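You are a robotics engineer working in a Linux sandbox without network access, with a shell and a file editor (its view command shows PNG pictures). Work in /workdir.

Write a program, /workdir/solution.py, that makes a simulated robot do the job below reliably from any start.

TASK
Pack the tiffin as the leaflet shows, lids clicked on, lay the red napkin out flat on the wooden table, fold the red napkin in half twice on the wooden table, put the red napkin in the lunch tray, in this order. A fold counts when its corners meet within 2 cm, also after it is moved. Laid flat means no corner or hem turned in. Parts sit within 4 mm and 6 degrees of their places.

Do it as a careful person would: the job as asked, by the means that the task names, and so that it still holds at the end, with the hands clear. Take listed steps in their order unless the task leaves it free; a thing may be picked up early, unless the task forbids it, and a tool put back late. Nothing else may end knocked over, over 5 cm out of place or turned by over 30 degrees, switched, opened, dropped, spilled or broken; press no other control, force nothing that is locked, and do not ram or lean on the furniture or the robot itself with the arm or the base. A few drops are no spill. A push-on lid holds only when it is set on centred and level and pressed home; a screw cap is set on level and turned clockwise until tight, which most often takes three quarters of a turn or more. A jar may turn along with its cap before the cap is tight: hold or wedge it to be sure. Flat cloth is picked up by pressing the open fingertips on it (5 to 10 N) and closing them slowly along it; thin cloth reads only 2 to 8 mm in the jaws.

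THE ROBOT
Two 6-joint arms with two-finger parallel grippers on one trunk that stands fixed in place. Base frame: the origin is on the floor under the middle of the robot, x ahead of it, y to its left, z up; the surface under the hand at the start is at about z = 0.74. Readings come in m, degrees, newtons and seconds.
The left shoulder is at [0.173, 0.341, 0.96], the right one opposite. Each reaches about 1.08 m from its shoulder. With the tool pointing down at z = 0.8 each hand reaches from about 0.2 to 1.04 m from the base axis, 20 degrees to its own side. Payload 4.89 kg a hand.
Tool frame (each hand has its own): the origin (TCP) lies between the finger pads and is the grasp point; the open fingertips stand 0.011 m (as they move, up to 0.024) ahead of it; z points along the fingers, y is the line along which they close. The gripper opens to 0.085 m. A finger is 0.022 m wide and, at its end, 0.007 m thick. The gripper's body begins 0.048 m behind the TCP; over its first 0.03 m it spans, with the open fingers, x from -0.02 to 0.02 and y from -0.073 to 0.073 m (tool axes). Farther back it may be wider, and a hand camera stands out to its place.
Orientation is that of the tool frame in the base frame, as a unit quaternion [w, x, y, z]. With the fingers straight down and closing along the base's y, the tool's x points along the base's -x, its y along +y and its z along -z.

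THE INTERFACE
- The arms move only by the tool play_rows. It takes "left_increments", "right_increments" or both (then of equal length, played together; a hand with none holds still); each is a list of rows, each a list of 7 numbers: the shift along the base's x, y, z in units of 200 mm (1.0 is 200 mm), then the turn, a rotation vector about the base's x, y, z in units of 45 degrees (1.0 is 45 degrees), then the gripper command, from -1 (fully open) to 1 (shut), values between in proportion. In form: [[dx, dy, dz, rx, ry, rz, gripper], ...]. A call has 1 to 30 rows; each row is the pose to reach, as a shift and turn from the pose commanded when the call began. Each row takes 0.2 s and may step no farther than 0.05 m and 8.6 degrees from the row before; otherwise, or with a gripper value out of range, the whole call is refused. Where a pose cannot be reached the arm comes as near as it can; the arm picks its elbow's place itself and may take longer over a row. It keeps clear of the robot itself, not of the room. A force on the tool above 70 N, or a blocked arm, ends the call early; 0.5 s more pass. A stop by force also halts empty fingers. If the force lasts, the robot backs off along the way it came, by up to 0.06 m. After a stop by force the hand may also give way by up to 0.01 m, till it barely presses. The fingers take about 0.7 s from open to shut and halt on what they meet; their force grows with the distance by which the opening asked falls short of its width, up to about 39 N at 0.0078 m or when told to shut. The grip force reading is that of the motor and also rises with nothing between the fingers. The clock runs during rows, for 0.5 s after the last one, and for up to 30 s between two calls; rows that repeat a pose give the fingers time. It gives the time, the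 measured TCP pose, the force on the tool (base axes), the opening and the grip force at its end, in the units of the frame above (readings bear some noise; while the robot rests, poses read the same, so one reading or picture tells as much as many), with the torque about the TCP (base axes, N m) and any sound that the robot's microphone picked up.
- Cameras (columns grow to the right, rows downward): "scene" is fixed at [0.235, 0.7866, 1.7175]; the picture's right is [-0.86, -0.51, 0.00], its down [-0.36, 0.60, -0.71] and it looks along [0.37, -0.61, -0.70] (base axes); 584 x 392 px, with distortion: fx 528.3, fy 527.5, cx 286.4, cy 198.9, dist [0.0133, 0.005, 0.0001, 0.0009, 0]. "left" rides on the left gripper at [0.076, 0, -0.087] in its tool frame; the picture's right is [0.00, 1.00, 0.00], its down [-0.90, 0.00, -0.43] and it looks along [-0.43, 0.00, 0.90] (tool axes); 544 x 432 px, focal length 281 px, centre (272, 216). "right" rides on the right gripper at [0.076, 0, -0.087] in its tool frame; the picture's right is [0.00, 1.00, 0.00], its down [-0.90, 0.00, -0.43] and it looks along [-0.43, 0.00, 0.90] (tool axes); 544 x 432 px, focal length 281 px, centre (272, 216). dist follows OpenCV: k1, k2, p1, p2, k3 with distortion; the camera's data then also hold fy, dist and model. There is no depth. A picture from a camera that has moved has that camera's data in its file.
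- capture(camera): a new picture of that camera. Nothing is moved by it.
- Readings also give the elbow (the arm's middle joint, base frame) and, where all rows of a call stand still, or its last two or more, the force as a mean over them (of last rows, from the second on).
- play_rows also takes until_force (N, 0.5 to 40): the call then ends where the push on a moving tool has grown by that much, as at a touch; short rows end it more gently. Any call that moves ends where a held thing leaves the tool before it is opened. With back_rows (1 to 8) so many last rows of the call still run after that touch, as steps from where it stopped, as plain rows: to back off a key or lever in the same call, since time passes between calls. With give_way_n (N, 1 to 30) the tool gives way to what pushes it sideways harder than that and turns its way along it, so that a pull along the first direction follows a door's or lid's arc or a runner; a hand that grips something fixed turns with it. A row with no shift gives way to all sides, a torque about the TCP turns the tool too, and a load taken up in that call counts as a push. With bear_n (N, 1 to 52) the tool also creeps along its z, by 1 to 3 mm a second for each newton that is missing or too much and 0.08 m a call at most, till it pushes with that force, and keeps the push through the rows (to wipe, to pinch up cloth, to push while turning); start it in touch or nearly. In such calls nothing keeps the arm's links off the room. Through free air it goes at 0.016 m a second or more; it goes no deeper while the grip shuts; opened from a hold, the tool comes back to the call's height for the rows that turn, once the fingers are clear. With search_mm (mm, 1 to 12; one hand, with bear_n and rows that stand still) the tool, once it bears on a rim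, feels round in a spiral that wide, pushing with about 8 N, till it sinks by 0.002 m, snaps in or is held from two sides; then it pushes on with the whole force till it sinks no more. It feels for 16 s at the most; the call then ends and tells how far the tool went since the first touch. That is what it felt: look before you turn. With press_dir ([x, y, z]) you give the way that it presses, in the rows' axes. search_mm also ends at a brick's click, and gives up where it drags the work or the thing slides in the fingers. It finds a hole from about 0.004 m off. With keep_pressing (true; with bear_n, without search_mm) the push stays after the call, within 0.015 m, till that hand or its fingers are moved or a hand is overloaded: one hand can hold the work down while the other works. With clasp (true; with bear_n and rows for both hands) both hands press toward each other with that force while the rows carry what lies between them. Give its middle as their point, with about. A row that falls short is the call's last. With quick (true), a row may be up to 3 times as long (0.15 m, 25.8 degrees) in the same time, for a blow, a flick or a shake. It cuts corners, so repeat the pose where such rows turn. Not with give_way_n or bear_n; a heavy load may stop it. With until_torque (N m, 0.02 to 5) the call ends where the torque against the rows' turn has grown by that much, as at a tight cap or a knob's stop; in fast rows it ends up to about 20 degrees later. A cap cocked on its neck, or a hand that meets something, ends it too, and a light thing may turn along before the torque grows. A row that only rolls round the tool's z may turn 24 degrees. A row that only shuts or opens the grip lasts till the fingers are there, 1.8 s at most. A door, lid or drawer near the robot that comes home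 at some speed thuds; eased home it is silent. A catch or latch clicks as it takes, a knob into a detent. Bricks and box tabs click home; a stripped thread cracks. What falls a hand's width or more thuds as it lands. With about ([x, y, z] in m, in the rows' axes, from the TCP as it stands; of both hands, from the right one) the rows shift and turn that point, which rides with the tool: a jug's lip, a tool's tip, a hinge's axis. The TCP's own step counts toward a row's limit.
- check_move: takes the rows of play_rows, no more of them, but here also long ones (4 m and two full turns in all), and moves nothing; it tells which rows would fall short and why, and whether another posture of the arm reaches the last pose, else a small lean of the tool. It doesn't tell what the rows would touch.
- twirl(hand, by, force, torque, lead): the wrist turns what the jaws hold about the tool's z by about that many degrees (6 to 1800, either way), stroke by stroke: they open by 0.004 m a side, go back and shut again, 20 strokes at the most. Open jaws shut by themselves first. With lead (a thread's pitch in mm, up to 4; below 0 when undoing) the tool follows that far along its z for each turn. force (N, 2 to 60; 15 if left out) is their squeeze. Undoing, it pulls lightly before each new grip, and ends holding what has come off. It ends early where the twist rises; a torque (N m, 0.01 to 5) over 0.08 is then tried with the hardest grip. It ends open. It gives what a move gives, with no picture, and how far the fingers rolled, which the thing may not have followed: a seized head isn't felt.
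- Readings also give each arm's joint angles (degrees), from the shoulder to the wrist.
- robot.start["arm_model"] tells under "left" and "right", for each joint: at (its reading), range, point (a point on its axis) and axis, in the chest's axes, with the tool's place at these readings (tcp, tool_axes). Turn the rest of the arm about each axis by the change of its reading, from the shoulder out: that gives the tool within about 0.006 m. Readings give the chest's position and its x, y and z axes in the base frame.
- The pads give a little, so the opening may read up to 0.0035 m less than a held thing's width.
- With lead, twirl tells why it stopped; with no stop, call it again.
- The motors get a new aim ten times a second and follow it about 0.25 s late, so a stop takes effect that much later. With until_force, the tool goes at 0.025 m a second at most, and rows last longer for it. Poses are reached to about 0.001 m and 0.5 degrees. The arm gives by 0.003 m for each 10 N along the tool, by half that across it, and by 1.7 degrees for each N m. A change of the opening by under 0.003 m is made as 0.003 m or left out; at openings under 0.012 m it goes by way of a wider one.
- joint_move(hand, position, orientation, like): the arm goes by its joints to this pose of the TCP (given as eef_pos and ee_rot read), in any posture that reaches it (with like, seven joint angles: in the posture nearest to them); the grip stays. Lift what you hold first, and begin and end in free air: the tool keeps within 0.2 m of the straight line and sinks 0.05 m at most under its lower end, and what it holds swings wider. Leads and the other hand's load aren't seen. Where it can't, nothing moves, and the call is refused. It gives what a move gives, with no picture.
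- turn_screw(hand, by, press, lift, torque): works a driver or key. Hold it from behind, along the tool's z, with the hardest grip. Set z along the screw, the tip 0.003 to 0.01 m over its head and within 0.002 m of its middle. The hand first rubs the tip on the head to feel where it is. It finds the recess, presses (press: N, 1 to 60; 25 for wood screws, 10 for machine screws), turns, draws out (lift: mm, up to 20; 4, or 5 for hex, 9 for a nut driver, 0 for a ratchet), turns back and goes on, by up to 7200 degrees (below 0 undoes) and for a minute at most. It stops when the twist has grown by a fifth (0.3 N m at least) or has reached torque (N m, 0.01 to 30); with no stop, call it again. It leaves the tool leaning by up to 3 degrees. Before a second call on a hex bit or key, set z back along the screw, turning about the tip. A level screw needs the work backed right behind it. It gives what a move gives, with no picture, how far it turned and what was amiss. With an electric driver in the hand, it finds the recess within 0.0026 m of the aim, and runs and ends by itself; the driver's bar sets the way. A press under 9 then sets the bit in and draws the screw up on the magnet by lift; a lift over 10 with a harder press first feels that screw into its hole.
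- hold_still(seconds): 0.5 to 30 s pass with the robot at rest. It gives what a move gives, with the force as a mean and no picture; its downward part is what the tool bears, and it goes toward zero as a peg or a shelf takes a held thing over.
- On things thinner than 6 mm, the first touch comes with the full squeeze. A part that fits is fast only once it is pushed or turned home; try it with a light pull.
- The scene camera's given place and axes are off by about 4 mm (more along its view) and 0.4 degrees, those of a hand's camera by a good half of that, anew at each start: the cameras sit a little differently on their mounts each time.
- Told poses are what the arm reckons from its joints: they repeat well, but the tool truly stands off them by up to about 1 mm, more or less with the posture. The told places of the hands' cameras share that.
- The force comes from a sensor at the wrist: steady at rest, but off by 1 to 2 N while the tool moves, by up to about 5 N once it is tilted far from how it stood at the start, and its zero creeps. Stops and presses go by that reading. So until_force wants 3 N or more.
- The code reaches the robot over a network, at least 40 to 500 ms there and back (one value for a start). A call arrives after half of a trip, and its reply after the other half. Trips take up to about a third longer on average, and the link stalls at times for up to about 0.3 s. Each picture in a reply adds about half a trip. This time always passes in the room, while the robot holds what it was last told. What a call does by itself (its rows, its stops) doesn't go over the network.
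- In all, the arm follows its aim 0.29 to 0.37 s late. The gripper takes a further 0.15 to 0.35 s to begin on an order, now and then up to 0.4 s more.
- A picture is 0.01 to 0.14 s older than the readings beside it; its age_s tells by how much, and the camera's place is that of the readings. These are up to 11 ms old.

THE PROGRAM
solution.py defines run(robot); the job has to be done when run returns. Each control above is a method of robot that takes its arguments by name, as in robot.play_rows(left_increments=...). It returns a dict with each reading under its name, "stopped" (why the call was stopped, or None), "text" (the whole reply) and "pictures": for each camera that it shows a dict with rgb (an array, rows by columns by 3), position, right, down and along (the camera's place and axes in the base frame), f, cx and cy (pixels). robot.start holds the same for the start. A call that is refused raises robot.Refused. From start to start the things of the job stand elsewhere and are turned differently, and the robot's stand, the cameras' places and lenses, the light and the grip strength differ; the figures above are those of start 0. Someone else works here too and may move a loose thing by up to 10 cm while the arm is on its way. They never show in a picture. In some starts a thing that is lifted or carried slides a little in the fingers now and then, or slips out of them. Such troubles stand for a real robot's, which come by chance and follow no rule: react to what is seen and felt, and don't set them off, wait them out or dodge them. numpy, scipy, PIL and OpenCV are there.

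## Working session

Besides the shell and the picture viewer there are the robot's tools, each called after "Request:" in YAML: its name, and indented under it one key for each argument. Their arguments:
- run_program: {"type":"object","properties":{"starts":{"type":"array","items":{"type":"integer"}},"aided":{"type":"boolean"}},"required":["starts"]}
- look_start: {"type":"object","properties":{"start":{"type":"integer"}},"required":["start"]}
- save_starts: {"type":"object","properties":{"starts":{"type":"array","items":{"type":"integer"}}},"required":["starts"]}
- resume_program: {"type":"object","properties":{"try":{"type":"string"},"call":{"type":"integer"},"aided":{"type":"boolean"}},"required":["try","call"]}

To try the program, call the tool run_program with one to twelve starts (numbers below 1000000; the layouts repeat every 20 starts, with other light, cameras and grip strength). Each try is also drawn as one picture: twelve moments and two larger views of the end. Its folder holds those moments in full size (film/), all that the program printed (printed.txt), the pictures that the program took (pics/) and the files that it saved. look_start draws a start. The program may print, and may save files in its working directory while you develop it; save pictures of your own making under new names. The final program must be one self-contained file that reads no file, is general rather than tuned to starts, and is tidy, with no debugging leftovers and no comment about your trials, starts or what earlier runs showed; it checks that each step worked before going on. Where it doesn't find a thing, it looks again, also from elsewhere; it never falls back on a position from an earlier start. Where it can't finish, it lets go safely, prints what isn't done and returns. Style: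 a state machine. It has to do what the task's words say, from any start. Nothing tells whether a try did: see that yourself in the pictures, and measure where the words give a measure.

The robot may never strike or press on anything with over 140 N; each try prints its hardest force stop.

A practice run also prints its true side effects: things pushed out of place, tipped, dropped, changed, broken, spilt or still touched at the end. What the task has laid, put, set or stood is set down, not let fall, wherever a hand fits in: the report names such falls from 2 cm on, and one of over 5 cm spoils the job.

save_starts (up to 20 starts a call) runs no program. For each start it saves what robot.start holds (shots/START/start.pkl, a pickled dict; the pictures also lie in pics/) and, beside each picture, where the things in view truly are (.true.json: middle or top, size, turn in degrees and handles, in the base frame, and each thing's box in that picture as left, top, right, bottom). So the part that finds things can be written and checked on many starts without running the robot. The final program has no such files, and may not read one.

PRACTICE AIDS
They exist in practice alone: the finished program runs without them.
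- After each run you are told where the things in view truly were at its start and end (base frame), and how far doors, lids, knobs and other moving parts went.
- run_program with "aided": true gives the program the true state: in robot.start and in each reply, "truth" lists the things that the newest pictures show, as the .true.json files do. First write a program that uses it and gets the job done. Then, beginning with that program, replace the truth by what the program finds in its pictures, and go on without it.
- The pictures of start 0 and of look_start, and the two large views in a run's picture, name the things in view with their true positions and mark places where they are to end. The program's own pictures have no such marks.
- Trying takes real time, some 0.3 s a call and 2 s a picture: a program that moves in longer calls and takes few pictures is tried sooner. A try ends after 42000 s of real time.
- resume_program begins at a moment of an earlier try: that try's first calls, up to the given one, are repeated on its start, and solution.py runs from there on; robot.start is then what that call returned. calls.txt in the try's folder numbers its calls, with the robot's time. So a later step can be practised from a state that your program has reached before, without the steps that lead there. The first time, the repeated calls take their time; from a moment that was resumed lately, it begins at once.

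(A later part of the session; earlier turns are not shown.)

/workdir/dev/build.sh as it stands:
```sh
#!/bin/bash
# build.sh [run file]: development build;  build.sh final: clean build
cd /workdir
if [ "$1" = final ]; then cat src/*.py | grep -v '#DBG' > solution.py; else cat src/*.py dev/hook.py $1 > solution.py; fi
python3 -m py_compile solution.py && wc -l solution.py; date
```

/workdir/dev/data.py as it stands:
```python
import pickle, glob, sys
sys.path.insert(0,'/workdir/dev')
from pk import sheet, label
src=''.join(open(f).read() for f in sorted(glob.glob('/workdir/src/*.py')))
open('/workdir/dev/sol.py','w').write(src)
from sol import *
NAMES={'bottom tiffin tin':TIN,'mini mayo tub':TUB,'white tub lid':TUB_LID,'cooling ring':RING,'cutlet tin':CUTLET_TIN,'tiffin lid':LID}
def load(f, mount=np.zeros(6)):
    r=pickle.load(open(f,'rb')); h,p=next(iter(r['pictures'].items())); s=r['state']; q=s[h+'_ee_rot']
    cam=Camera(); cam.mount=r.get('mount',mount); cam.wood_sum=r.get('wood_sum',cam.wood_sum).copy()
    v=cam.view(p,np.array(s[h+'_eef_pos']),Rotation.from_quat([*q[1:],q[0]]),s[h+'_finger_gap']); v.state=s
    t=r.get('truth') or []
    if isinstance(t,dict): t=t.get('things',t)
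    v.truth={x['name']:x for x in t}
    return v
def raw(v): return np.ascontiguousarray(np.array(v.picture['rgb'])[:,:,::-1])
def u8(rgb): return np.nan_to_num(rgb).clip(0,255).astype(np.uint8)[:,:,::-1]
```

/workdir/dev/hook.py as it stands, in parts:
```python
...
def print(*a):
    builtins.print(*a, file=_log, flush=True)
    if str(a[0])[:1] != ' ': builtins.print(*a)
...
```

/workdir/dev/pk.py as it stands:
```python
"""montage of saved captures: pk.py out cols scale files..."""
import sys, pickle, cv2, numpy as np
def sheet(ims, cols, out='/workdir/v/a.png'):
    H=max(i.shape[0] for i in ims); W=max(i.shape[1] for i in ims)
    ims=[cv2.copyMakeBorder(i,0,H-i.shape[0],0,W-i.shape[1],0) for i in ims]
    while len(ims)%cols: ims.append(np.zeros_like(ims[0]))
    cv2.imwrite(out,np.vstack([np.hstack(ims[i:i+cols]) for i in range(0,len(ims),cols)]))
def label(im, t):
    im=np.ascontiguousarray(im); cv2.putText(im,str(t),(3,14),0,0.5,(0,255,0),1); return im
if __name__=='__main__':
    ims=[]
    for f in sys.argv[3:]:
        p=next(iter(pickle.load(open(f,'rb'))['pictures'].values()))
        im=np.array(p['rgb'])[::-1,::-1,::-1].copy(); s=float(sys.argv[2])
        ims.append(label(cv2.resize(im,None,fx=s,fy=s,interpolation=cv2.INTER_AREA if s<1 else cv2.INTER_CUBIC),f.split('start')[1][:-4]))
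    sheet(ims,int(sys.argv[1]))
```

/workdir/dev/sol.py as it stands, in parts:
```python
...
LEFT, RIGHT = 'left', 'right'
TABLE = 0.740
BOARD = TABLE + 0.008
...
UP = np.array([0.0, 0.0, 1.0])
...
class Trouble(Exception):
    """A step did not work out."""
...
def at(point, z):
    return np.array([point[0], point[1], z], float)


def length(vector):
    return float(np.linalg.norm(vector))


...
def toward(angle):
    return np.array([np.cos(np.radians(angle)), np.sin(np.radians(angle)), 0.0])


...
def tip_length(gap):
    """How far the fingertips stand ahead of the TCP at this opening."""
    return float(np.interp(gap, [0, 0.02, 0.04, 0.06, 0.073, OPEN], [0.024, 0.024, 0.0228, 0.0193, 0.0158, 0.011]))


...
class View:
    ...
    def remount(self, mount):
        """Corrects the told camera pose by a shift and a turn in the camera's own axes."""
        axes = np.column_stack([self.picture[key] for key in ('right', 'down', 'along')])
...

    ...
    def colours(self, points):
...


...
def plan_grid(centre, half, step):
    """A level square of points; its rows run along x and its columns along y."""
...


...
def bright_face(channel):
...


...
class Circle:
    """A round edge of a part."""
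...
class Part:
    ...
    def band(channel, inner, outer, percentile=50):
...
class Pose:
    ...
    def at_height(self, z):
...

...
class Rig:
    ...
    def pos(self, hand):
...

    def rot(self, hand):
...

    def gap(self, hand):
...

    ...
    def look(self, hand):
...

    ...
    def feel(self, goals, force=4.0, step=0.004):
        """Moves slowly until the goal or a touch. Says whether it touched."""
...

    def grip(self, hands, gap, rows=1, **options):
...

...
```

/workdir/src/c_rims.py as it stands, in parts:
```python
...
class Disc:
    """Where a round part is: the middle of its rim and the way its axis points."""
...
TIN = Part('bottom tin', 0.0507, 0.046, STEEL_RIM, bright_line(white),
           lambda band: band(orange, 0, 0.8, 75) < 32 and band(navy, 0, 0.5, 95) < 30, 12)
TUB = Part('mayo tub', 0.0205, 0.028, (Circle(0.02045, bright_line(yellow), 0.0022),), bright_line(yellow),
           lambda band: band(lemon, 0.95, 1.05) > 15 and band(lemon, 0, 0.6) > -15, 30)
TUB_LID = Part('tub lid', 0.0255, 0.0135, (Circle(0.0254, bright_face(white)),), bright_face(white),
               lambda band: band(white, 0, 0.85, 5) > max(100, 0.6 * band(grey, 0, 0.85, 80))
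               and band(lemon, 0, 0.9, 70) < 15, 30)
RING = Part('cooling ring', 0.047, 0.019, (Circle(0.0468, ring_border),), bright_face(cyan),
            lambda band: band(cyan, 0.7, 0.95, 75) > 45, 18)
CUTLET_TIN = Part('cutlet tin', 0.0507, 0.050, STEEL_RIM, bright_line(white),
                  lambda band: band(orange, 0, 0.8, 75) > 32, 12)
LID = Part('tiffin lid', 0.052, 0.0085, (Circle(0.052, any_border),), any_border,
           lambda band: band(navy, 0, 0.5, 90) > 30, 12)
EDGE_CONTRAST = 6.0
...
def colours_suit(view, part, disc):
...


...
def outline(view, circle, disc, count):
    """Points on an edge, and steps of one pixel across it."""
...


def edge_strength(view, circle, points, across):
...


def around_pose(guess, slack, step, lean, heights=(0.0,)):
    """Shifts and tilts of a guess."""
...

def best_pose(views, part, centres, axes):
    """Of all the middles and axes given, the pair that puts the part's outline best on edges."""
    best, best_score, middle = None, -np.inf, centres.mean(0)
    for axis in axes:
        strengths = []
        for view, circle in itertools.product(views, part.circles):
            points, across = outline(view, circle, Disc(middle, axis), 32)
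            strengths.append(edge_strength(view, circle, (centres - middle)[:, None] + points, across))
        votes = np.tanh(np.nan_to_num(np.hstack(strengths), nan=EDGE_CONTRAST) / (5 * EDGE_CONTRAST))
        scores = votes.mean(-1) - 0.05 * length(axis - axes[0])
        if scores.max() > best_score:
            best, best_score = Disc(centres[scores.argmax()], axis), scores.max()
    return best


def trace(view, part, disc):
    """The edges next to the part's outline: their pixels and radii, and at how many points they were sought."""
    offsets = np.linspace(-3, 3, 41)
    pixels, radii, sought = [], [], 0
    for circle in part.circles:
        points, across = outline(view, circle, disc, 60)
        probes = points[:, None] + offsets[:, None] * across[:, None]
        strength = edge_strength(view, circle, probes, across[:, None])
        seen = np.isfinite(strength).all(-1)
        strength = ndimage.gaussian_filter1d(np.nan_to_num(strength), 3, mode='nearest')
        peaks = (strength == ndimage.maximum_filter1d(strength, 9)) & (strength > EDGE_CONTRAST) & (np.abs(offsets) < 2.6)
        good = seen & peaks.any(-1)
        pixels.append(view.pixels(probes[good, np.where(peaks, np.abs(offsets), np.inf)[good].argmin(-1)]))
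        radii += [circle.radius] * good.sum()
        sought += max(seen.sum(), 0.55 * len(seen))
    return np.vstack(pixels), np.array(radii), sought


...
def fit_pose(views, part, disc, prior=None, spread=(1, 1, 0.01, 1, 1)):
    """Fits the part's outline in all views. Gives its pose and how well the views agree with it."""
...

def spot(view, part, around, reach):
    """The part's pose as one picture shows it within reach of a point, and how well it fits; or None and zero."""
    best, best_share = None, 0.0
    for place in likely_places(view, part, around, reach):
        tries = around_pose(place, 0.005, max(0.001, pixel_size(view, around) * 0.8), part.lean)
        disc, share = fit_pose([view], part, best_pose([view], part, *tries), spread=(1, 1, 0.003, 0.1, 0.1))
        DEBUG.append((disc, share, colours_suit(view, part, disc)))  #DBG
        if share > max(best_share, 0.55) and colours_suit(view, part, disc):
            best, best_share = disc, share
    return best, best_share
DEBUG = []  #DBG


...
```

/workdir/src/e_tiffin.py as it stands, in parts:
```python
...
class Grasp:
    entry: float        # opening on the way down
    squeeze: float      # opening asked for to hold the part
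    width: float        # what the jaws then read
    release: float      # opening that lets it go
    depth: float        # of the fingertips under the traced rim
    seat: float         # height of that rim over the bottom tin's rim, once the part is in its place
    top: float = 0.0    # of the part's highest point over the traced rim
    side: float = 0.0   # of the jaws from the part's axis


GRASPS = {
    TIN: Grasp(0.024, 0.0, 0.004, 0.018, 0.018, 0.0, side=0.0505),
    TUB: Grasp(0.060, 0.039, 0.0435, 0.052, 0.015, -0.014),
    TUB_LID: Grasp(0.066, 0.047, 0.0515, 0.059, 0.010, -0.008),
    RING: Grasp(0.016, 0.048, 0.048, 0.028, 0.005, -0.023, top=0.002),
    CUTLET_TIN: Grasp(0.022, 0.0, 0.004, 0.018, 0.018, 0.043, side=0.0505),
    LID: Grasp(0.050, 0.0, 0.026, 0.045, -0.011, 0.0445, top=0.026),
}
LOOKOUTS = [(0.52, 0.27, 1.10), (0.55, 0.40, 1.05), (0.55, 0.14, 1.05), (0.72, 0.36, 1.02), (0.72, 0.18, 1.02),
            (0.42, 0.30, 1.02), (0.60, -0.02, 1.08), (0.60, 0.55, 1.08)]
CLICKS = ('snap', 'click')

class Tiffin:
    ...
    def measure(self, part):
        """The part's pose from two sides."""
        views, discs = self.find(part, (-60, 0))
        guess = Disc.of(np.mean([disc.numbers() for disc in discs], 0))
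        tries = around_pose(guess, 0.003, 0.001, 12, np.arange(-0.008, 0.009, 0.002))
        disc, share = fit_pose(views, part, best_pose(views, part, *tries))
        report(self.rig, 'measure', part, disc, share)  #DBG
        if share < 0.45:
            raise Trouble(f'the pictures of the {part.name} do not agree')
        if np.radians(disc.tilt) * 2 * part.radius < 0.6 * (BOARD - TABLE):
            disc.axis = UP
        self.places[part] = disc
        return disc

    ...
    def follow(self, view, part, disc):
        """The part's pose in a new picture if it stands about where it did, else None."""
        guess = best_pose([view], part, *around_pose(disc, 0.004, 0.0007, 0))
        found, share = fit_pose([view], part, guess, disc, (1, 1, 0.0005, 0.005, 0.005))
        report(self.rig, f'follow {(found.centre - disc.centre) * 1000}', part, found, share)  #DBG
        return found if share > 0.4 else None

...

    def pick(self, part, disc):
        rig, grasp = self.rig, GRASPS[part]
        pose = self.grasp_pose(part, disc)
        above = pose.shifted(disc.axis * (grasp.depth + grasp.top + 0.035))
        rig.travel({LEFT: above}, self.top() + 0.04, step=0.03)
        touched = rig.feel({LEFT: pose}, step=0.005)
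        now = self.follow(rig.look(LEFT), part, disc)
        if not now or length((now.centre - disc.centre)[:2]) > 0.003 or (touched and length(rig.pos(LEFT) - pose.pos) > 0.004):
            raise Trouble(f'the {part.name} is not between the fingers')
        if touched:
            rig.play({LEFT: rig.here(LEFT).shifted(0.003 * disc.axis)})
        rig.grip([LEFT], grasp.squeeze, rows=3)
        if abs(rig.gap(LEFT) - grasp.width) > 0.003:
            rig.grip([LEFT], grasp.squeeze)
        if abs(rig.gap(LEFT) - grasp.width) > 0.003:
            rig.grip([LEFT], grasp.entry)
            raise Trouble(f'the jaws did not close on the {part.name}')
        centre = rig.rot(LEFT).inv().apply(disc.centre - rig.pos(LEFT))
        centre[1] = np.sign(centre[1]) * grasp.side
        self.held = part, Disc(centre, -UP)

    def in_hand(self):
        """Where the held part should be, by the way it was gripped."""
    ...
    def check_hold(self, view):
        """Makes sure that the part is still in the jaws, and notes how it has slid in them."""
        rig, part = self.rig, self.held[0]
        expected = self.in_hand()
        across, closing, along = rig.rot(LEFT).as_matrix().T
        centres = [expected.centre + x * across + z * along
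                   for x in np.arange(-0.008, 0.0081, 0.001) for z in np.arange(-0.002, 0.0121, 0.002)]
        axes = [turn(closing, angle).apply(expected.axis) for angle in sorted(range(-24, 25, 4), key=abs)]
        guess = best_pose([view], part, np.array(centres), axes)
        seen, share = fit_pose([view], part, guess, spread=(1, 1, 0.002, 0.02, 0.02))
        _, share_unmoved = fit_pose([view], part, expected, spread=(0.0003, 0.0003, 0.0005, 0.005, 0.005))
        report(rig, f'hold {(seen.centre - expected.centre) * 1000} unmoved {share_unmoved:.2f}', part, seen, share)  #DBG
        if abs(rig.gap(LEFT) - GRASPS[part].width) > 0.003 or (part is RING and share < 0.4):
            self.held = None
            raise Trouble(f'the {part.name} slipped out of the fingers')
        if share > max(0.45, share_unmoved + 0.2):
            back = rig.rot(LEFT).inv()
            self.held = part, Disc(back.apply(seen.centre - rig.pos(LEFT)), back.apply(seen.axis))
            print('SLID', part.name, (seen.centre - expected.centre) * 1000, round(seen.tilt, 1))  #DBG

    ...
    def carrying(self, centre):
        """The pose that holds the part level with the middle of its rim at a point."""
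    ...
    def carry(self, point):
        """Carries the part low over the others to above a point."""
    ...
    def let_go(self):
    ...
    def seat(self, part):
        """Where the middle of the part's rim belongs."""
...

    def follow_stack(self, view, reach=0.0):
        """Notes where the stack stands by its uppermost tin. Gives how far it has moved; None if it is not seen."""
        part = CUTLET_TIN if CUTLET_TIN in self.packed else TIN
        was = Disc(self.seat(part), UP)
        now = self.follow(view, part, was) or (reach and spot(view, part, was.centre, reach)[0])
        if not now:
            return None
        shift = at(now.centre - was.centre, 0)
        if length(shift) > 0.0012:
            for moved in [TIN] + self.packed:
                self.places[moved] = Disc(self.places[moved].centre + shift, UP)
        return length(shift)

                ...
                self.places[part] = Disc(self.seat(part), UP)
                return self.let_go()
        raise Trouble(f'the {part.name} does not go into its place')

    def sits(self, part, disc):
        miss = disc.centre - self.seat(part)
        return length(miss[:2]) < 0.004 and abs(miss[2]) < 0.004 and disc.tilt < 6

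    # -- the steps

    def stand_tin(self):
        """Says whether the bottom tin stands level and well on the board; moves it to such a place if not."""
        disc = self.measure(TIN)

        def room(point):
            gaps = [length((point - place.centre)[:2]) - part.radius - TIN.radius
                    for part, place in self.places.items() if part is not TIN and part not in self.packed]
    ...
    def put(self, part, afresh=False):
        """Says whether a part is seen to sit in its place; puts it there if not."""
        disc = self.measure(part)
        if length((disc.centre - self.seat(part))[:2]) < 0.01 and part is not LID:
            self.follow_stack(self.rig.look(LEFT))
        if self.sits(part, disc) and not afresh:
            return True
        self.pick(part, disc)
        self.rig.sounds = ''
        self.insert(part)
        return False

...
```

```bash
cd /workdir && python3 - <<'E'
p='src/c_rims.py'; s=open(p).read()
a=s.index("def best_pose("); b=s.index("def trace(")
s=s[:a]+'''def likely_poses(views, part, centres, axes):
    """For each axis the middle that puts the part's outline best on edges; the best of these first."""
    scored, middle = [], centres.mean(0)
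    for axis in axes:
        strengths = []
        for view, circle in itertools.product(views, part.circles):
            points, across = outline(view, circle, Disc(middle, axis), 32)
            strengths.append(edge_strength(view, circle, (centres - middle)[:, None] + points, across))
        votes = np.tanh(np.nan_to_num(np.hstack(strengths), nan=EDGE_CONTRAST) / (3 * EDGE_CONTRAST))
        scores = votes.mean(-1) - 0.05 * length(axis - axes[0])
        scored.append((scores.max(), Disc(centres[scores.argmax()], axis)))
    return [disc for _, disc in sorted(scored, key=lambda entry: -entry[0])]


'''+s[b:]
s=s.replace('''def spot(view, part, around, reach):''','''def best_fit(views, part, tries, spread, prior=None):
    """Fits from the likeliest of the middles and axes to try, and keeps the fit that agrees best."""
    fits = [fit_pose(views, part, disc, prior, spread) for disc in likely_poses(views, part, *tries)[:4]]
    return next(fit for fit in fits if fit[1] > max(share for _, share in fits) - 0.05)


def spot(view, part, around, reach):''')
s=s.replace("disc, share = fit_pose([view], part, best_pose([view], part, *tries), spread=(1, 1, 0.003, 0.1, 0.1))","disc, share = best_fit([view], part, tries, (1, 1, 0.003, 0.1, 0.1))")
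s=s.replace("        DEBUG.append((disc, share, colours_suit(view, part, disc)))  #DBG\n","").replace("DEBUG = []  #DBG\n","")
open(p,'w').write(s)

p='src/e_tiffin.py'; s=open(p).read()
s=s.replace("""    width: float        # what the jaws then read
""","""    width: float        # what the jaws then read
    leeway: float       # by how much that reading may differ
""")
a=s.index("GRASPS = {"); b=s.index("LOOKOUTS")
s=s[:a]+'''GRASPS = {
    TIN: Grasp(0.024, 0.0, 0.0042, 0.0027, 0.018, 0.018, 0.0, side=0.0505),
    TUB: Grasp(0.060, 0.039, 0.0437, 0.0027, 0.052, 0.015, -0.015),
    TUB_LID: Grasp(0.066, 0.047, 0.0517, 0.0027, 0.059, 0.010, -0.008),
    RING: Grasp(0.016, 0.048, 0.047, 0.005, 0.028, 0.0045, -0.025, top=0.002),
    CUTLET_TIN: Grasp(0.022, 0.0, 0.0042, 0.0027, 0.018, 0.018, 0.043, side=0.0505),
    LID: Grasp(0.050, 0.0, 0.026, 0.003, 0.045, -0.011, 0.0445, top=0.026),
}
'''+s[b:]
s=s.replace("disc, share = fit_pose(views, part, best_pose(views, part, *tries))","disc, share = best_fit(views, part, tries, (1, 1, 0.01, 1, 1))")
s=s.replace("""        if share < 0.45:
            raise Trouble(f'the pictures of the {part.name} do not agree')
        if np.radians(disc.tilt) * 2 * part.radius < 0.6 * (BOARD - TABLE):
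            disc.axis = UP
""","""        if share < (0.25 if part is RING else 0.45):
            raise Trouble(f'the pictures of the {part.name} do not agree')
        if np.radians(disc.tilt) * 2 * part.radius < 0.6 * (BOARD - TABLE):
            disc.axis = UP
            if abs(disc.centre[2] - part.height - BOARD) < 0.0015:
                disc.centre[2] = BOARD + part.height
""")
s=s.replace("""        guess = best_pose([view], part, *around_pose(disc, 0.004, 0.0007, 0))
        found, share = fit_pose([view], part, guess, disc, (1, 1, 0.0005, 0.005, 0.005))
""","""        found, share = best_fit([view], part, around_pose(disc, 0.004, 0.0007, 0), (1, 1, 0.0005, 0.005, 0.005), disc)
""")
s=s.replace("""        if abs(rig.gap(LEFT) - grasp.width) > 0.003:
            rig.grip([LEFT], grasp.squeeze)
        if abs(rig.gap(LEFT) - grasp.width) > 0.003:
""","""        if not self.jaws_hold(part):
            rig.grip([LEFT], grasp.squeeze)
        if not self.jaws_hold(part):
""")
s=s.replace("""    def pick(self, part, disc):""","""    def jaws_hold(self, part):
        return abs(self.rig.gap(LEFT) - GRASPS[part].width) < GRASPS[part].leeway

    def pick(self, part, disc):""")
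s=s.replace("""        guess = best_pose([view], part, np.array(centres), axes)
        seen, share = fit_pose([view], part, guess, spread=(1, 1, 0.002, 0.02, 0.02))
""","""        seen, share = best_fit([view], part, (np.array(centres), axes), (1, 1, 0.002, 0.05, 0.05))
""")
s=s.replace("if abs(rig.gap(LEFT) - GRASPS[part].width) > 0.003 or (part is RING","if not self.jaws_hold(part) or (part is RING")
s=s.replace("""        if share > max(0.45, share_unmoved + 0.2):
""","""        slid = length((seen.centre - expected.centre) / [0.002, 0.002, 0.004]) > 1 or length(seen.axis - expected.axis) > 0.045
        if slid and share > max(0.45, share_unmoved + 0.2):
""")
a=s.index("    def follow_stack("); b=s.index("    # -- the steps")
s=s[:a]+'''    def shift_stack(self, shift):
        for part in [TIN] + self.packed:
            self.places[part] = Disc(self.places[part].centre + at(shift, 0), UP)

    def follow_stack(self, view):
        """Notes where the stack stands, by its uppermost tin. Gives how far it has moved."""
        part = CUTLET_TIN if CUTLET_TIN in self.packed else TIN
        was = Disc(self.seat(part), UP)
        now = self.follow(view, part, was) or spot(view, part, was.centre, 0.12)[0]
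        if not now or now.tilt > 4:
            raise Trouble(f'the {part.name} no longer stands where it did')
        moved = length((now.centre - was.centre)[:2])
        if moved > 0.0015:
            self.shift_stack(now.centre - was.centre)
        return moved

    def lower_into_place(self, part, nudge):
        """Lowers the held part until it rests. Says whether it went home."""
        rig, goal = self.rig, self.seat(part) + nudge
        self.carry(goal)
        if part is RING:
            # The fingers are inside the ring, so they can only go down as far as the tub's lid.
            pose = self.carrying(goal).at_height(self.seat(TUB_LID)[2] + tip_length(GRASPS[RING].release))
            rig.feel({LEFT: pose}, step=0.003)
            home = rig.pos(LEFT)[2] < pose.pos[2] + 0.005
        else:
            rests = rig.feel({LEFT: self.carrying(goal - 0.008 * UP)}, step=0.003)
            home = rests and self.in_hand().centre[2] < goal[2] + 0.0035
            print('   short', round((self.in_hand().centre[2] - goal[2]) * 1000, 1), rests)  #DBG
        return home and (part in COVERS or self.follow_stack(rig.look(LEFT)) < 0.003)

    def waiting_place(self, part):
        """Where the held part leaves the stack in view: over it, or beside it if it would hide it."""
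        if part not in COVERS:
            return self.seat(part)
        aside = self.rig.rot(LEFT).apply([0, 0.105, 0])
        side = self.held[1].centre[1] if GRASPS[part].side else aside @ (self.rig.pos(LEFT) - self.seat(part)) + 1e-4
        return self.seat(part) + np.sign(side) * aside

    def insert(self, part):
        for nudge in [np.zeros(3)] * 3 + [0.0015 * toward(way) for way in (0, 180, 90, 270)]:
            self.carry(self.waiting_place(part))
            view = self.rig.look(LEFT)
            self.check_hold(view)
            if self.follow_stack(view) < 0.004 and self.lower_into_place(part, nudge):
                self.places[part] = Disc(self.seat(part), UP)
                return self.let_go()
        raise Trouble(f'the {part.name} does not go into its place')

    def sits(self, part, disc):
        """Whether a part is in its place. The tin's wall mirrors the ring, so that is seen less sharply."""
        miss, slack = disc.centre - self.seat(part), 1.6 if part is RING else 1.0
        return length(miss[:2]) < 0.004 * slack and abs(miss[2]) < 0.0035 * slack and disc.tilt < 6 * slack

'''+s[b:]
s=s.replace("""        if length((disc.centre - self.seat(part))[:2]) < 0.01 and part is not LID:
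            self.follow_stack(self.rig.look(LEFT))
""","""        miss = disc.centre - self.seat(part)
        if part in COVERS and abs(miss[2]) < 0.0025 and disc.tilt < 2:
            # Only a cover that is nested in the stack lies this low and level.
            self.shift_stack(miss)
        elif part not in COVERS and length(miss[:2]) < 0.01:
            self.follow_stack(self.rig.look(LEFT))
""")
s=s.replace("CLICKS = (","COVERS = (CUTLET_TIN, LID)\nCLICKS = (")
open(p,'w').write(s)
E
dev/build.sh
```

```text
992 solution.py
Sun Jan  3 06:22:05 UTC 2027
```

Request:
run_program:
  starts: [0,24,25,29,30,35]
  aided: true

```text
start 0: the program ran to its end; ended at 228 s after 148 calls; force stops 0; side effects: none; picture: runs/023_start0/film.png
truly, at the start (base frame, m): bottom tiffin tin middle [0.676, 0.269, 0.771], turned -90.0 degrees; mini mayo tub middle [0.575, 0.343, 0.762], turned 104.0 degrees; cooling ring middle [0.681, 0.401, 0.758], turned -90.0 degrees; cutlet tin middle [0.814, 0.269, 0.773], turned -90.0 degrees; white tub lid middle [0.556, 0.26, 0.755], turned -48.0 degrees; tiffin lid middle [0.814, 0.399, 0.765], turned -90.0 degrees; red napkin middle [0.734, 0.007, 0.754], its own corners [[0.901, 0.091, 0.741], [0.894, -0.089, 0.744], [0.569, -0.078, 0.741], [0.573, 0.087, 0.742]], 40% lying open; wooden table top [0.892, 0.005, 0.74], turned -90.0 degrees; lunch tray top [0.665, -0.324, 0.744], turned -89.0 degrees; lunch tray middle [0.665, -0.324, 0.749], turned -89.0 degrees
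truly, at the end (base frame, m): bottom tiffin tin middle [0.676, 0.269, 0.771], turned -90.0 degrees; cutlet tin middle [0.677, 0.268, 0.812], turned -91.0 degrees; tiffin lid middle [0.677, 0.268, 0.847], turned -90.0 degrees; red napkin middle [0.734, 0.007, 0.754], its own corners [[0.901, 0.091, 0.741], [0.894, -0.089, 0.744], [0.569, -0.078, 0.741], [0.573, 0.087, 0.742]], 40% lying open; wooden table top [0.892, 0.005, 0.74], turned -90.0 degrees; lunch tray top [0.665, -0.324, 0.744], turned -89.0 degrees; tiffin board middle [0.706, 0.333, 0.744], turned -90.0 degrees; lunch tray middle [0.665, -0.324, 0.749], turned -89.0 degrees; tiffin leaflet middle [1.081, 0.125, 0.873], turned -90.0 degrees
pack the tiffin: the cutlet tin slipped out of the fingers
DONE 228.3

start 24: the program ran to its end; ended at 332 s after 168 calls; force stops 0; side effects: none; picture: runs/023_start24/film.png
truly, at the start (base frame, m): bottom tiffin tin middle [0.724, 0.169, 0.771], turned -91.0 degrees; mini mayo tub middle [0.609, 0.326, 0.762], turned 130.0 degrees; cooling ring middle [0.731, 0.301, 0.758], turned -91.0 degrees; cutlet tin middle [0.862, 0.166, 0.773], turned -91.0 degrees; white tub lid middle [0.597, 0.098, 0.751], turned -172.0 degrees; tiffin lid middle [0.864, 0.296, 0.765], turned -91.0 degrees; red napkin middle [0.784, -0.093, 0.754], its own corners [[0.951, -0.009, 0.741], [0.944, -0.188, 0.744], [0.619, -0.178, 0.741], [0.623, -0.013, 0.742]], 40% lying open; wooden table top [0.943, -0.095, 0.74], turned -90.0 degrees; lunch tray top [0.741, -0.423, 0.744], turned -90.0 degrees; lunch tray middle [0.741, -0.423, 0.749], turned -90.0 degrees
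truly, at the end (base frame, m): bottom tiffin tin middle [0.725, 0.168, 0.771], turned -91.0 degrees; cutlet tin middle [0.724, 0.168, 0.812], turned -91.0 degrees; tiffin lid middle [0.724, 0.168, 0.847], turned -91.0 degrees; red napkin middle [0.784, -0.093, 0.754], its own corners [[0.951, -0.009, 0.741], [0.944, -0.188, 0.744], [0.619, -0.178, 0.741], [0.623, -0.013, 0.742]], 40% lying open; wooden table top [0.943, -0.095, 0.74], turned -90.0 degrees; lunch tray top [0.741, -0.423, 0.744], turned -90.0 degrees; tiffin board middle [0.755, 0.232, 0.744], turned -91.0 degrees; lunch tray middle [0.741, -0.423, 0.749], turned -90.0 degrees; tiffin leaflet middle [1.131, 0.025, 0.873], turned -90.0 degrees
SLID tub lid [-3.8 -1.8 -4.4] 14.7
SLID tub lid [-5.2 -1.1 -0.8] 9.4
DONE 331.4

start 25: the program ran to its end; ended at 390 s after 268 calls; force stops 0; side effects: none; picture: runs/023_start25/film.png
truly, at the start (base frame, m): bottom tiffin tin middle [0.726, 0.277, 0.771], turned -90.0 degrees; mini mayo tub middle [0.581, 0.424, 0.759], turned 161.0 degrees; cooling ring middle [0.731, 0.409, 0.758], turned -90.0 degrees; cutlet tin middle [0.864, 0.277, 0.773], turned -90.0 degrees; white tub lid middle [0.592, 0.307, 0.755], turned -14.0 degrees; tiffin lid middle [0.864, 0.407, 0.765], turned -90.0 degrees; red napkin middle [0.784, 0.007, 0.754], its own corners [[0.951, 0.091, 0.741], [0.944, -0.089, 0.744], [0.619, -0.078, 0.741], [0.623, 0.087, 0.742]], 40% lying open; wooden table top [0.942, 0.005, 0.74], turned -90.0 degrees; lunch tray middle [0.741, -0.323, 0.749], turned -90.0 degrees; tiffin board middle [0.756, 0.341, 0.744], turned -90.0 degrees
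truly, at the end (base frame, m): bottom tiffin tin middle [0.727, 0.277, 0.771], turned -90.0 degrees; cutlet tin middle [0.726, 0.276, 0.812], turned -90.0 degrees; tiffin lid middle [0.726, 0.276, 0.847], turned -90.0 degrees; red napkin middle [0.784, 0.007, 0.754], its own corners [[0.951, 0.091, 0.741], [0.944, -0.089, 0.744], [0.619, -0.078, 0.741], [0.623, 0.087, 0.742]], 40% lying open; wooden table top [0.942, 0.005, 0.74], turned -90.0 degrees; lunch tray top [0.741, -0.323, 0.744], turned -90.0 degrees; tiffin board middle [0.756, 0.341, 0.744], turned -90.0 degrees; lunch tray middle [0.741, -0.323, 0.749], turned -90.0 degrees; tiffin leaflet middle [1.131, 0.125, 0.873], turned -90.0 degrees
SLID mayo tub [-1.5 -0.5  0.8] 4.0
pack the tiffin: the cooling ring is not to be seen
pack the tiffin: the cooling ring is not to be seen
pack the tiffin: the cooling ring is not to be seen
DONE 389.7

start 29: the program ran to its end; ended at 338 s after 198 calls; force stops 0; side effects: none; picture: runs/023_start29/film.png
truly, at the start (base frame, m): bottom tiffin tin middle [0.526, 0.319, 0.771], turned -90.0 degrees; mini mayo tub middle [0.425, 0.401, 0.762], turned -75.0 degrees; cooling ring middle [0.531, 0.451, 0.758], turned -90.0 degrees; cutlet tin middle [0.664, 0.319, 0.773], turned -90.0 degrees; white tub lid middle [0.389, 0.257, 0.751], turned -57.0 degrees; tiffin lid middle [0.664, 0.449, 0.765], turned -90.0 degrees; red napkin middle [0.584, 0.057, 0.754], its own corners [[0.751, 0.141, 0.741], [0.744, -0.039, 0.744], [0.419, -0.028, 0.741], [0.423, 0.137, 0.742]], 40% lying open; wooden table top [0.742, 0.055, 0.74], turned -90.0 degrees; lunch tray top [0.541, -0.273, 0.744], turned -90.0 degrees; tiffin board middle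 [0.556, 0.383, 0.744], turned -90.0 degrees; lunch tray middle [0.541, -0.273, 0.749], turned -90.0 degrees; tiffin leaflet middle [0.931, 0.175, 0.873], turned -90.0 degrees
truly, at the end (base frame, m): bottom tiffin tin middle [0.527, 0.319, 0.771], turned -90.0 degrees; cutlet tin middle [0.527, 0.319, 0.812], turned -89.0 degrees; tiffin lid middle [0.527, 0.319, 0.847], turned -90.0 degrees; red napkin middle [0.584, 0.057, 0.754], its own corners [[0.751, 0.141, 0.741], [0.744, -0.039, 0.744], [0.419, -0.028, 0.741], [0.423, 0.137, 0.742]], 40% lying open; wooden table top [0.742, 0.055, 0.74], turned -90.0 degrees; lunch tray top [0.541, -0.273, 0.744], turned -90.0 degrees; tiffin board middle [0.556, 0.383, 0.744], turned -90.0 degrees; lunch tray middle [0.541, -0.273, 0.749], turned -90.0 degrees; tiffin leaflet middle [0.931, 0.175, 0.873], turned -90.0 degrees
pack the tiffin: the cooling ring is not to be seen
pack the tiffin: the cutlet tin is not between the fingers
DONE 337.5

start 30: the program ran to its end; ended at 268 s after 165 calls; force stops 0; side effects: none; picture: runs/023_start30/film.png
truly, at the start (base frame, m): bottom tiffin tin middle [0.607, 0.177, 0.768], turned 86.0 degrees; mini mayo tub middle [0.529, 0.448, 0.76], turned 50.0 degrees; cooling ring middle [0.679, 0.405, 0.758], turned -89.0 degrees; cutlet tin middle [0.813, 0.274, 0.773], turned -89.0 degrees; white tub lid middle [0.575, 0.286, 0.755], turned -89.0 degrees; tiffin lid middle [0.812, 0.404, 0.765], turned -89.0 degrees; red napkin middle [0.734, 0.007, 0.754], its own corners [[0.901, 0.091, 0.741], [0.894, -0.088, 0.744], [0.569, -0.078, 0.741], [0.573, 0.087, 0.742]], 40% lying open; wooden table top [0.892, 0.005, 0.74], turned -90.0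 degrees; lunch tray top [0.691, -0.323, 0.744], turned -90.0 degrees; lunch tray middle [0.691, -0.323, 0.749], turned -90.0 degrees; tiffin board middle [0.705, 0.337, 0.744], turned -89.0 degrees
truly, at the end (base frame, m): bottom tiffin tin middle [0.677, 0.274, 0.771], turned 88.0 degrees; tiffin lid middle [0.676, 0.275, 0.847], turned -89.0 degrees; red napkin middle [0.734, 0.007, 0.754], its own corners [[0.901, 0.091, 0.741], [0.894, -0.088, 0.744], [0.569, -0.078, 0.741], [0.573, 0.087, 0.742]], 40% lying open; wooden table top [0.892, 0.005, 0.74], turned -90.0 degrees; lunch tray top [0.691, -0.323, 0.744], turned -90.0 degrees; tiffin board middle [0.705, 0.337, 0.744], turned -89.0 degrees; lunch tray middle [0.691, -0.323, 0.749], turned -90.0 degrees; tiffin leaflet middle [1.081, 0.125, 0.873], turned -90.0 degrees
SLID mayo tub [-0.9 -0.3  0.9] 3.9
DONE 267.7

start 35: the program ran to its end; ended at 208 s after 133 calls; force stops 0; side effects: none; picture: runs/023_start35/film.png
truly, at the start (base frame, m): bottom tiffin tin middle [0.576, 0.169, 0.771], turned -90.0 degrees; mini mayo tub middle [0.438, 0.098, 0.759], turned -68.0 degrees; cooling ring middle [0.581, 0.301, 0.758], turned -90.0 degrees; cutlet tin middle [0.714, 0.169, 0.773], turned -90.0 degrees; white tub lid middle [0.478, 0.334, 0.755], turned 176.0 degrees; tiffin lid middle [0.714, 0.299, 0.765], turned -90.0 degrees; red napkin middle [0.634, -0.093, 0.754], its own corners [[0.801, -0.009, 0.741], [0.794, -0.189, 0.744], [0.469, -0.178, 0.741], [0.473, -0.013, 0.742]], 40% lying open; wooden table top [0.792, -0.095, 0.74], turned -90.0 degrees; lunch tray top [0.591, -0.423, 0.744], turned -90.0 degrees; tiffin board middle [0.606, 0.233, 0.744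], turned -90.0 degrees; lunch tray middle [0.591, -0.423, 0.749], turned -90.0 degrees
truly, at the end (base frame, m): bottom tiffin tin middle [0.577, 0.169, 0.771], turned -90.0 degrees; cutlet tin middle [0.577, 0.168, 0.812], turned -90.0 degrees; tiffin lid middle [0.577, 0.168, 0.847], turned -90.0 degrees; red napkin middle [0.634, -0.093, 0.754], its own corners [[0.801, -0.009, 0.741], [0.794, -0.189, 0.744], [0.469, -0.178, 0.741], [0.473, -0.013, 0.742]], 40% lying open; wooden table top [0.792, -0.095, 0.74], turned -90.0 degrees; lunch tray top [0.591, -0.423, 0.744], turned -90.0 degrees; tiffin board middle [0.606, 0.233, 0.744], turned -90.0 degrees; lunch tray middle [0.591, -0.423, 0.749], turned -90.0 degrees; tiffin leaflet middle [0.981, 0.025, 0.873], turned -90.0 degrees
DONE 208.0
```

```bash
cd /workdir && grep -B7 -A8 "slipped" runs/023_start0/log.txt | cut -c1-200; grep -h "short" runs/023_start*/log.txt | tr -d '\n'; echo; grep -h "hold.*tub lid" runs/023_start*/log.txt | cut -c1-150; grep -B40 -m1 "not to be seen" runs/023_start25/log.txt | grep -v "  t=" | cut -c1-120| head -8;  grep -B50 -m1 "not to be seen" runs/023_start29/log.txt | grep -v "  t=" | cut -c1-120 | head -20; grep -h "snap\|click" runs/023_start*/log.txt | cut -c1-190 | grep -o "bear_n.*" | tr -d '\n'
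```

```text
  follow [-0.2 -0.5  0.1] cutlet tin [814.1 268.6 798.1] tilt 0.2 share 0.70 ERR [ 0.1 -0.3  0.1] truetilt 0
      t=147.3 l p=[0.8147, 0.2185, 0.8041] e=[ 0.4 -0.1  0.1] F=[-0.9, 0.3, 0.5] g=0.0038/35.4    
      t=148.7 l p=[0.8146, 0.2184, 0.8663] e=[ 0.3 -0.2 -0. ] F=[-0.5, 0.2, -0.8] g=0.0/30.0    row 4 (left hand): the held thing left the tool; the commanded pose is now 
      t=149.6 l p=[0.8147, 0.2184, 0.8663] e=[ 0.4 -0.2 -0. ] F=[-0.3, 0.2, -0.8] g=0.0/30.6    
      t=152.1 l p=[0.6759, 0.3239, 0.8664] e=[-0.   0.3  0.1] F=[-0.2, 0.2, -0.2] g=0.0/30.7    
  pic 37 left
  hold [-8.8 10.1 -0.1] unmoved 0.03 cutlet tin [666.8 384.5 860. ] tilt 24.4 share 0.03 ERR [-157.5  115.8   64.2] truetilt 0
pack the tiffin: the cutlet tin slipped out of the fingers
      t=154.3 l p=[0.6758, 0.3236, 0.9162] e=[-0.1 -0.3 -0.2] F=[0.1, -0.4, -1.0] g=0.0/30.2    
 STATE PUT_PART 3 154.3
      t=156.6 l p=[0.8296, 0.243, 0.878] e=[ 0.3 -0.1  0. ] F=[0.2, 0.1, -0.7] g=0.0851/0.0    
  pic 38 left
      t=159.5 l p=[0.8446, 0.2689, 0.8781] e=[ 0.3 -0.2  0.1] F=[-0.4, 0.1, -0.5] g=0.0851/0.0    
  pic 39 left
  measure cutlet tin [814.3 268.1 797.8] tilt 0.5 share 0.82 ERR [ 0.4  0.3 -0.2] truetilt 0
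      t=162.2 l p=[0.8144, 0.2177, 0.8569] e=[ 0.1  0.1 -0.1] F=[-0.4, -0.1, -0.7] g=0.0221/0.0    
   short 1.0 True   short 0.7 True   short 0.1 True   short 1.5 True   short 0.8 True   short 1.6 True   short 4.6 True   short 5.6 True   short 4.6 True   short 5.0 True   short 2.2 True   short 0.3 True   short 1.3 True   short 0.7 True   short 0.7 True   short 0.3 True   short 1.4 True   short -0.8 True   short 0.2 True   short 0.2 True   short 1.3 True   short 0.3 True   short 0.7 True   short 0.1 True   short 1.5 True   short 0.7 True   short 0.8 True   short -0.1 True   short 1.2 True
  hold [-0.2 -0.2 -1.2] unmoved 0.94 tub lid [675.1 268.9 822.1] tilt 0.9 share 0.92 ERR [-0.8 -0.  -0.7] truetilt 0
  hold [-3.8 -1.8 -4.4] unmoved 0.06 tub lid [721.5 167.  818.7] tilt 14.7 share 0.70 ERR [-1.2 -0.9 -3.9] truetilt 3
  hold [-5.2 -1.1 -0.8] unmoved 0.11 tub lid [719.1 167.4 822.4] tilt 9.4 share 0.78 ERR [-3.8 -0.3 -0.3] truetilt 2
  hold [-0.4 -0.1  2. ] unmoved 0.83 tub lid [723.3 167.5 825.1] tilt 2.3 share 0.83 ERR [-4.9 -0.7  2.3] truetilt 10
  hold [-1.4 -0.1  3.1] unmoved 0.69 tub lid [722.7 168.4 826.9] tilt 4.0 share 0.75 ERR [-5.7 -0.7  4.1] truetilt 11
  hold [-1.1 -0.2  2.8] unmoved 0.69 tub lid [723.1 168.4 826. ] tilt 2.8 share 0.81 ERR [-5.2 -0.8  3.2] truetilt 10
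  hold [-0.8  0.5  2.1] unmoved 0.76 tub lid [723.6 167.9 825.9] tilt 3.1 share 0.84 ERR [-4.8 -1.2  3.1] truetilt 12
  hold [-0.5  0.3 -1.3] unmoved 0.92 tub lid [725.3 277.4 822.1] tilt 1.6 share 0.92 ERR [-0.6  0.5 -1.7] truetilt 0
  hold [-1.  -0.2 -0. ] unmoved 0.81 tub lid [525.2 319.2 823.7] tilt 2.4 share 0.94 ERR [-0.9  0.5 -1.1] truetilt 2
  hold [-3.8  0.4 -1.3] unmoved 0.95 tub lid [670.8 275.5 822.4] tilt 10.7 share 0.92 ERR [-3.9  0.5 -1.3] truetilt 0
  hold [-0.3  0.4 -1.2] unmoved 0.95 tub lid [575.6 168.8 822.5] tilt 0.5 share 0.95 ERR [-0.3 -0.2 -1.3] truetilt 0
  pic 31 left
  follow [ 0.1 -0.2 -0. ] bottom tin [726.  276.9 794. ] tilt 0.2 share 0.97 ERR [ 0.1 -0.1 -0. ] truetilt 0
 STATE PUT_PART 2 132.4
  pic 32 left
  pic 33 left
  pic 34 left
  pic 35 left
  pic 36 left
  pic 27 left
  pic 28 left
  measure cooling ring [531.2 451.2 766.5] tilt 0.3 share 0.93 ERR [0.1 0.2 0. ] truetilt 0
  pic 29 left
  follow [ 0.   0.2 -0.4] cooling ring [531.2 451.4 766.6] tilt 0.2 share 1.00 ERR [0.2 0.5 0.1] truetilt 0
  pic 30 left
  hold [-0.3  0.4 -0.1] unmoved 1.00 cooling ring [525.8 319.2 828. ] tilt 0.6 share 1.00 ERR [-0.2  0.1  0.5] truetilt 
  follow [ 0.4 -0.1  0.1] bottom tin [526.3 319.1 794.1] tilt 0.1 share 0.59 ERR [-0.7  0.2  0.1] truetilt 0
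  pic 31 left
  follow [ 0.4 -0.1 -0.1] bottom tin [526.4 319.2 793.9] tilt 0.1 share 0.97 ERR [-0.6  0.1 -0.1] truetilt 0
 STATE PUT_PART 2 150.4
  pic 32 left
  pic 33 left
  pic 34 left
  pic 35 left
  pic 36 left
  pic 37 left
  pic 38 left
  pic 39 left
  pic 40 left
bear_n': 20} snap  bear_n': 20} snap  bear_n': 20} snap  bear_n': 30} snap  bear_n': 30} snap  bear_n': 20} snap  bear_n': 30} snap  bear_n': 30} snap  bear_n': 20} snap  bear_n': 30} snap  bear_n': 20} snap  bear_n': 30} snap  
```

```bash
cd /workdir/dev && cat > t5.py <<'E'
from data import *
ims=[]
for f in ['023_start25/cap_032','023_start29/cap_032','022_start0/cap_030','022_start24/cap_036','023_start29/cap_028','023_start29/cap_030']:
    v=load(f'../runs/{f}.pkl'); t=v.truth['cooling ring']; c=at(t['centre'],t['foot_top_z'][1])
    g=plan_grid(c,0.06,0.0003); im=np.ascontiguousarray(u8(v.colours(g))[::-1,::-1])
    for r in (0.028,0.030,0.045,0.047):
        for a in range(0,360,30): cv2.circle(im,tuple((200+r/0.0003*toward(a)[:2]).astype(int)),1,(0,0,255),-1)
    ims.append(label(im,f[4:]))
sheet(ims,3)
E
python3 t5.py
```

```text
(no output)
```

View /workdir/v/a.png

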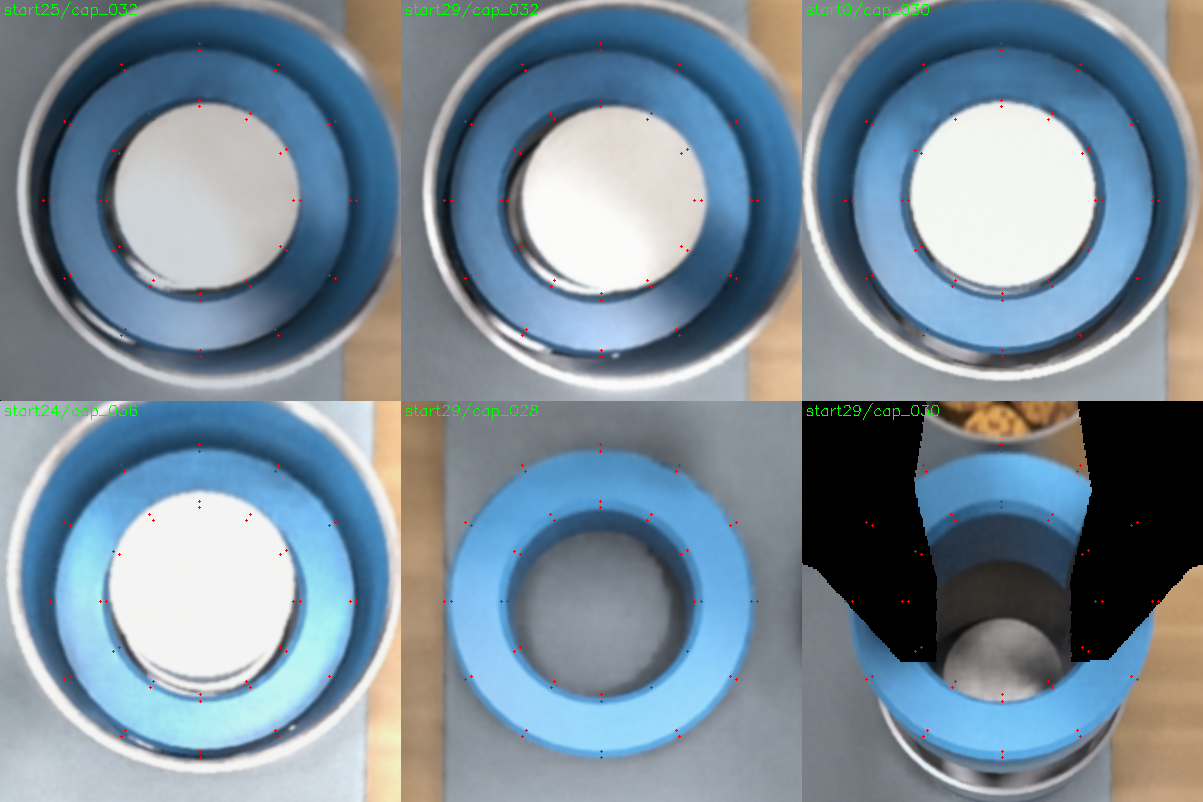

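```bash
cd /workdir/dev && cat > t3.py <<'E'
from data import *
import dataclasses
from multiprocessing import Pool
np.set_printoptions(precision=1,suppress=True,linewidth=200)
blue=lambda c:c[...,2]
gb=lambda c:(c[...,2]+c[...,1])/2
mx=lambda *fs:(lambda a,b,c:np.maximum(*[f(a,b,c) for f in fs]))
sky=lambda c:c[...,2]+c[...,1]-1.2*c[...,0]
suits=lambda band: band(cyan, 0.7, 0.95, 75) > 25
var=[(Circle(0.0452,bright_face(blue)),),(Circle(0.0454,bright_face(sky)),),(Circle(0.0454,mx(bright_face(gb),bright_face(cyan))),),(Circle(0.0454,any_border),)]
def one(f):
    last=pickle.load(open(sorted(glob.glob(f[:-11]+'cap_*'))[-1],'rb'))
    v=load(f); v.remount(last['mount']); t=v.truth.get('cooling ring')
    if not t or t['tilt']>1: return []
    c=at(t['centre'],t['foot_top_z'][1])
    if length((c-v.tcp)[:2])>0.05 or v.tcp[2]>0.95: return []
    tin=v.truth.get('bottom tiffin tin'); intin=tin and length((c-tin['centre'])[:2])<0.02 and c[2]<0.78
    ct=v.truth.get('cutlet tin')
    if ct and length((c-ct['centre'])[:2])<0.08: return []
    key=('near' if v.tcp[2]-c[2]<0.06 else 'hover','in' if intin else 'out'); out=[]
    for i,ci in enumerate(var):
        p=dataclasses.replace(RING,circles=ci,suits=suits,cue=ci[0].edge,radius=0.046)
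        if key[0]=='hover': d,sh=spot(v,p,c+[0.003,0.002,0],0.03)
        else: d,sh=best_fit([v],p,around_pose(Disc(c+[0.001,0.001,0],UP),0.004,0.0007,0),(1,1,0.0005,.005,.005))
        out.append((key+(i,),[*(d.centre-c)*1000,d.tilt,sh*10] if d else [np.nan]*5))
    return out
res={}
for o in Pool(8).map(one,sorted(glob.glob('../runs/02[23]*/cap_*.pkl'))):
    for k,r in o: res.setdefault(k,[]).append(r)
for k in sorted(res):
    r=np.array(res[k]); miss=np.isnan(r[:,0]).sum(); r=r[np.isfinite(r[:,0])]; print(k,len(r),'missed',miss,'mean',r.mean(0),'sd',r.std(0)[:3],'maxtilt %.1f minshare %.2f'%(r[:,3].max(),r[:,4].min()/10))
E
nproc; time python3 t3.py
```

```text
2
('hover', 'in', 0) 91 missed 0 mean [ 0.  -0.  -1.5  0.6 10. ] sd [0.4 0.5 0.2] maxtilt 1.4 minshare 0.98
('hover', 'in', 1) 91 missed 0 mean [ 0.1 -0.1 -2.3  0.7 10. ] sd [0.5 0.6 0.3] maxtilt 1.8 minshare 0.97
('hover', 'in', 2) 91 missed 0 mean [ 0.2 -0.1 -2.2  0.5 10. ] sd [0.5 0.5 0.2] maxtilt 1.3 minshare 1.00
('hover', 'in', 3) 91 missed 0 mean [ 0.2 -0.1 -2.2  0.6 10. ] sd [0.5 0.5 0.2] maxtilt 1.3 minshare 0.98
('hover', 'out', 0) 30 missed 0 mean [-2.1  1.   2.9  6.4  8.7] sd [2.2 1.3 1. ] maxtilt 29.9 minshare 0.70
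('hover', 'out', 1) 30 missed 0 mean [-1.8  1.1  2.9  5.   9.8] sd [1.5 1.5 0.4] maxtilt 29.4 minshare 0.90
('hover', 'out', 2) 30 missed 0 mean [-1.6  0.9  2.6  4.6  9.4] sd [1.6 1.3 0.9] maxtilt 30.1 minshare 0.83
('hover', 'out', 3) 30 missed 0 mean [-0.3  0.5  0.7  1.7  9.1] sd [1.1 1.  2.1] maxtilt 4.6 minshare 0.83
('near', 'in', 0) 1 missed 0 mean [ 0.1 -0.5 -1.3  0.3  9.1] sd [0. 0. 0.] maxtilt 0.3 minshare 0.91
('near', 'in', 1) 1 missed 0 mean [ 0.3 -0.7 -1.8  0.4  9.3] sd [0. 0. 0.] maxtilt 0.4 minshare 0.93
('near', 'in', 2) 1 missed 0 mean [ 0.3 -0.7 -1.7  0.3 10. ] sd [0. 0. 0.] maxtilt 0.3 minshare 1.00
('near', 'in', 3) 1 missed 0 mean [ 0.3 -0.6 -1.8  0.2  9.3] sd [0. 0. 0.] maxtilt 0.2 minshare 0.93
('near', 'out', 0) 37 missed 0 mean [-2.7  0.2  1.5  0.3  9.6] sd [0.3 0.4 0.3] maxtilt 0.8 minshare 0.82
('near', 'out', 1) 37 missed 0 mean [-2.4  0.2  1.   0.3  9.9] sd [0.3 0.4 0.3] maxtilt 1.0 minshare 0.93
('near', 'out', 2) 37 missed 0 mean [-2.4  0.2  1.   0.3  9.8] sd [0.3 0.4 0.3] maxtilt 0.8 minshare 0.88
('near', 'out', 3) 37 missed 0 mean [-2.2  0.2  0.9  0.3  9.5] sd [0.8 0.4 0.4] maxtilt 0.7 minshare 0.78
real	0m55.141s
user	1m44.877s
sys	0m2.133s
```

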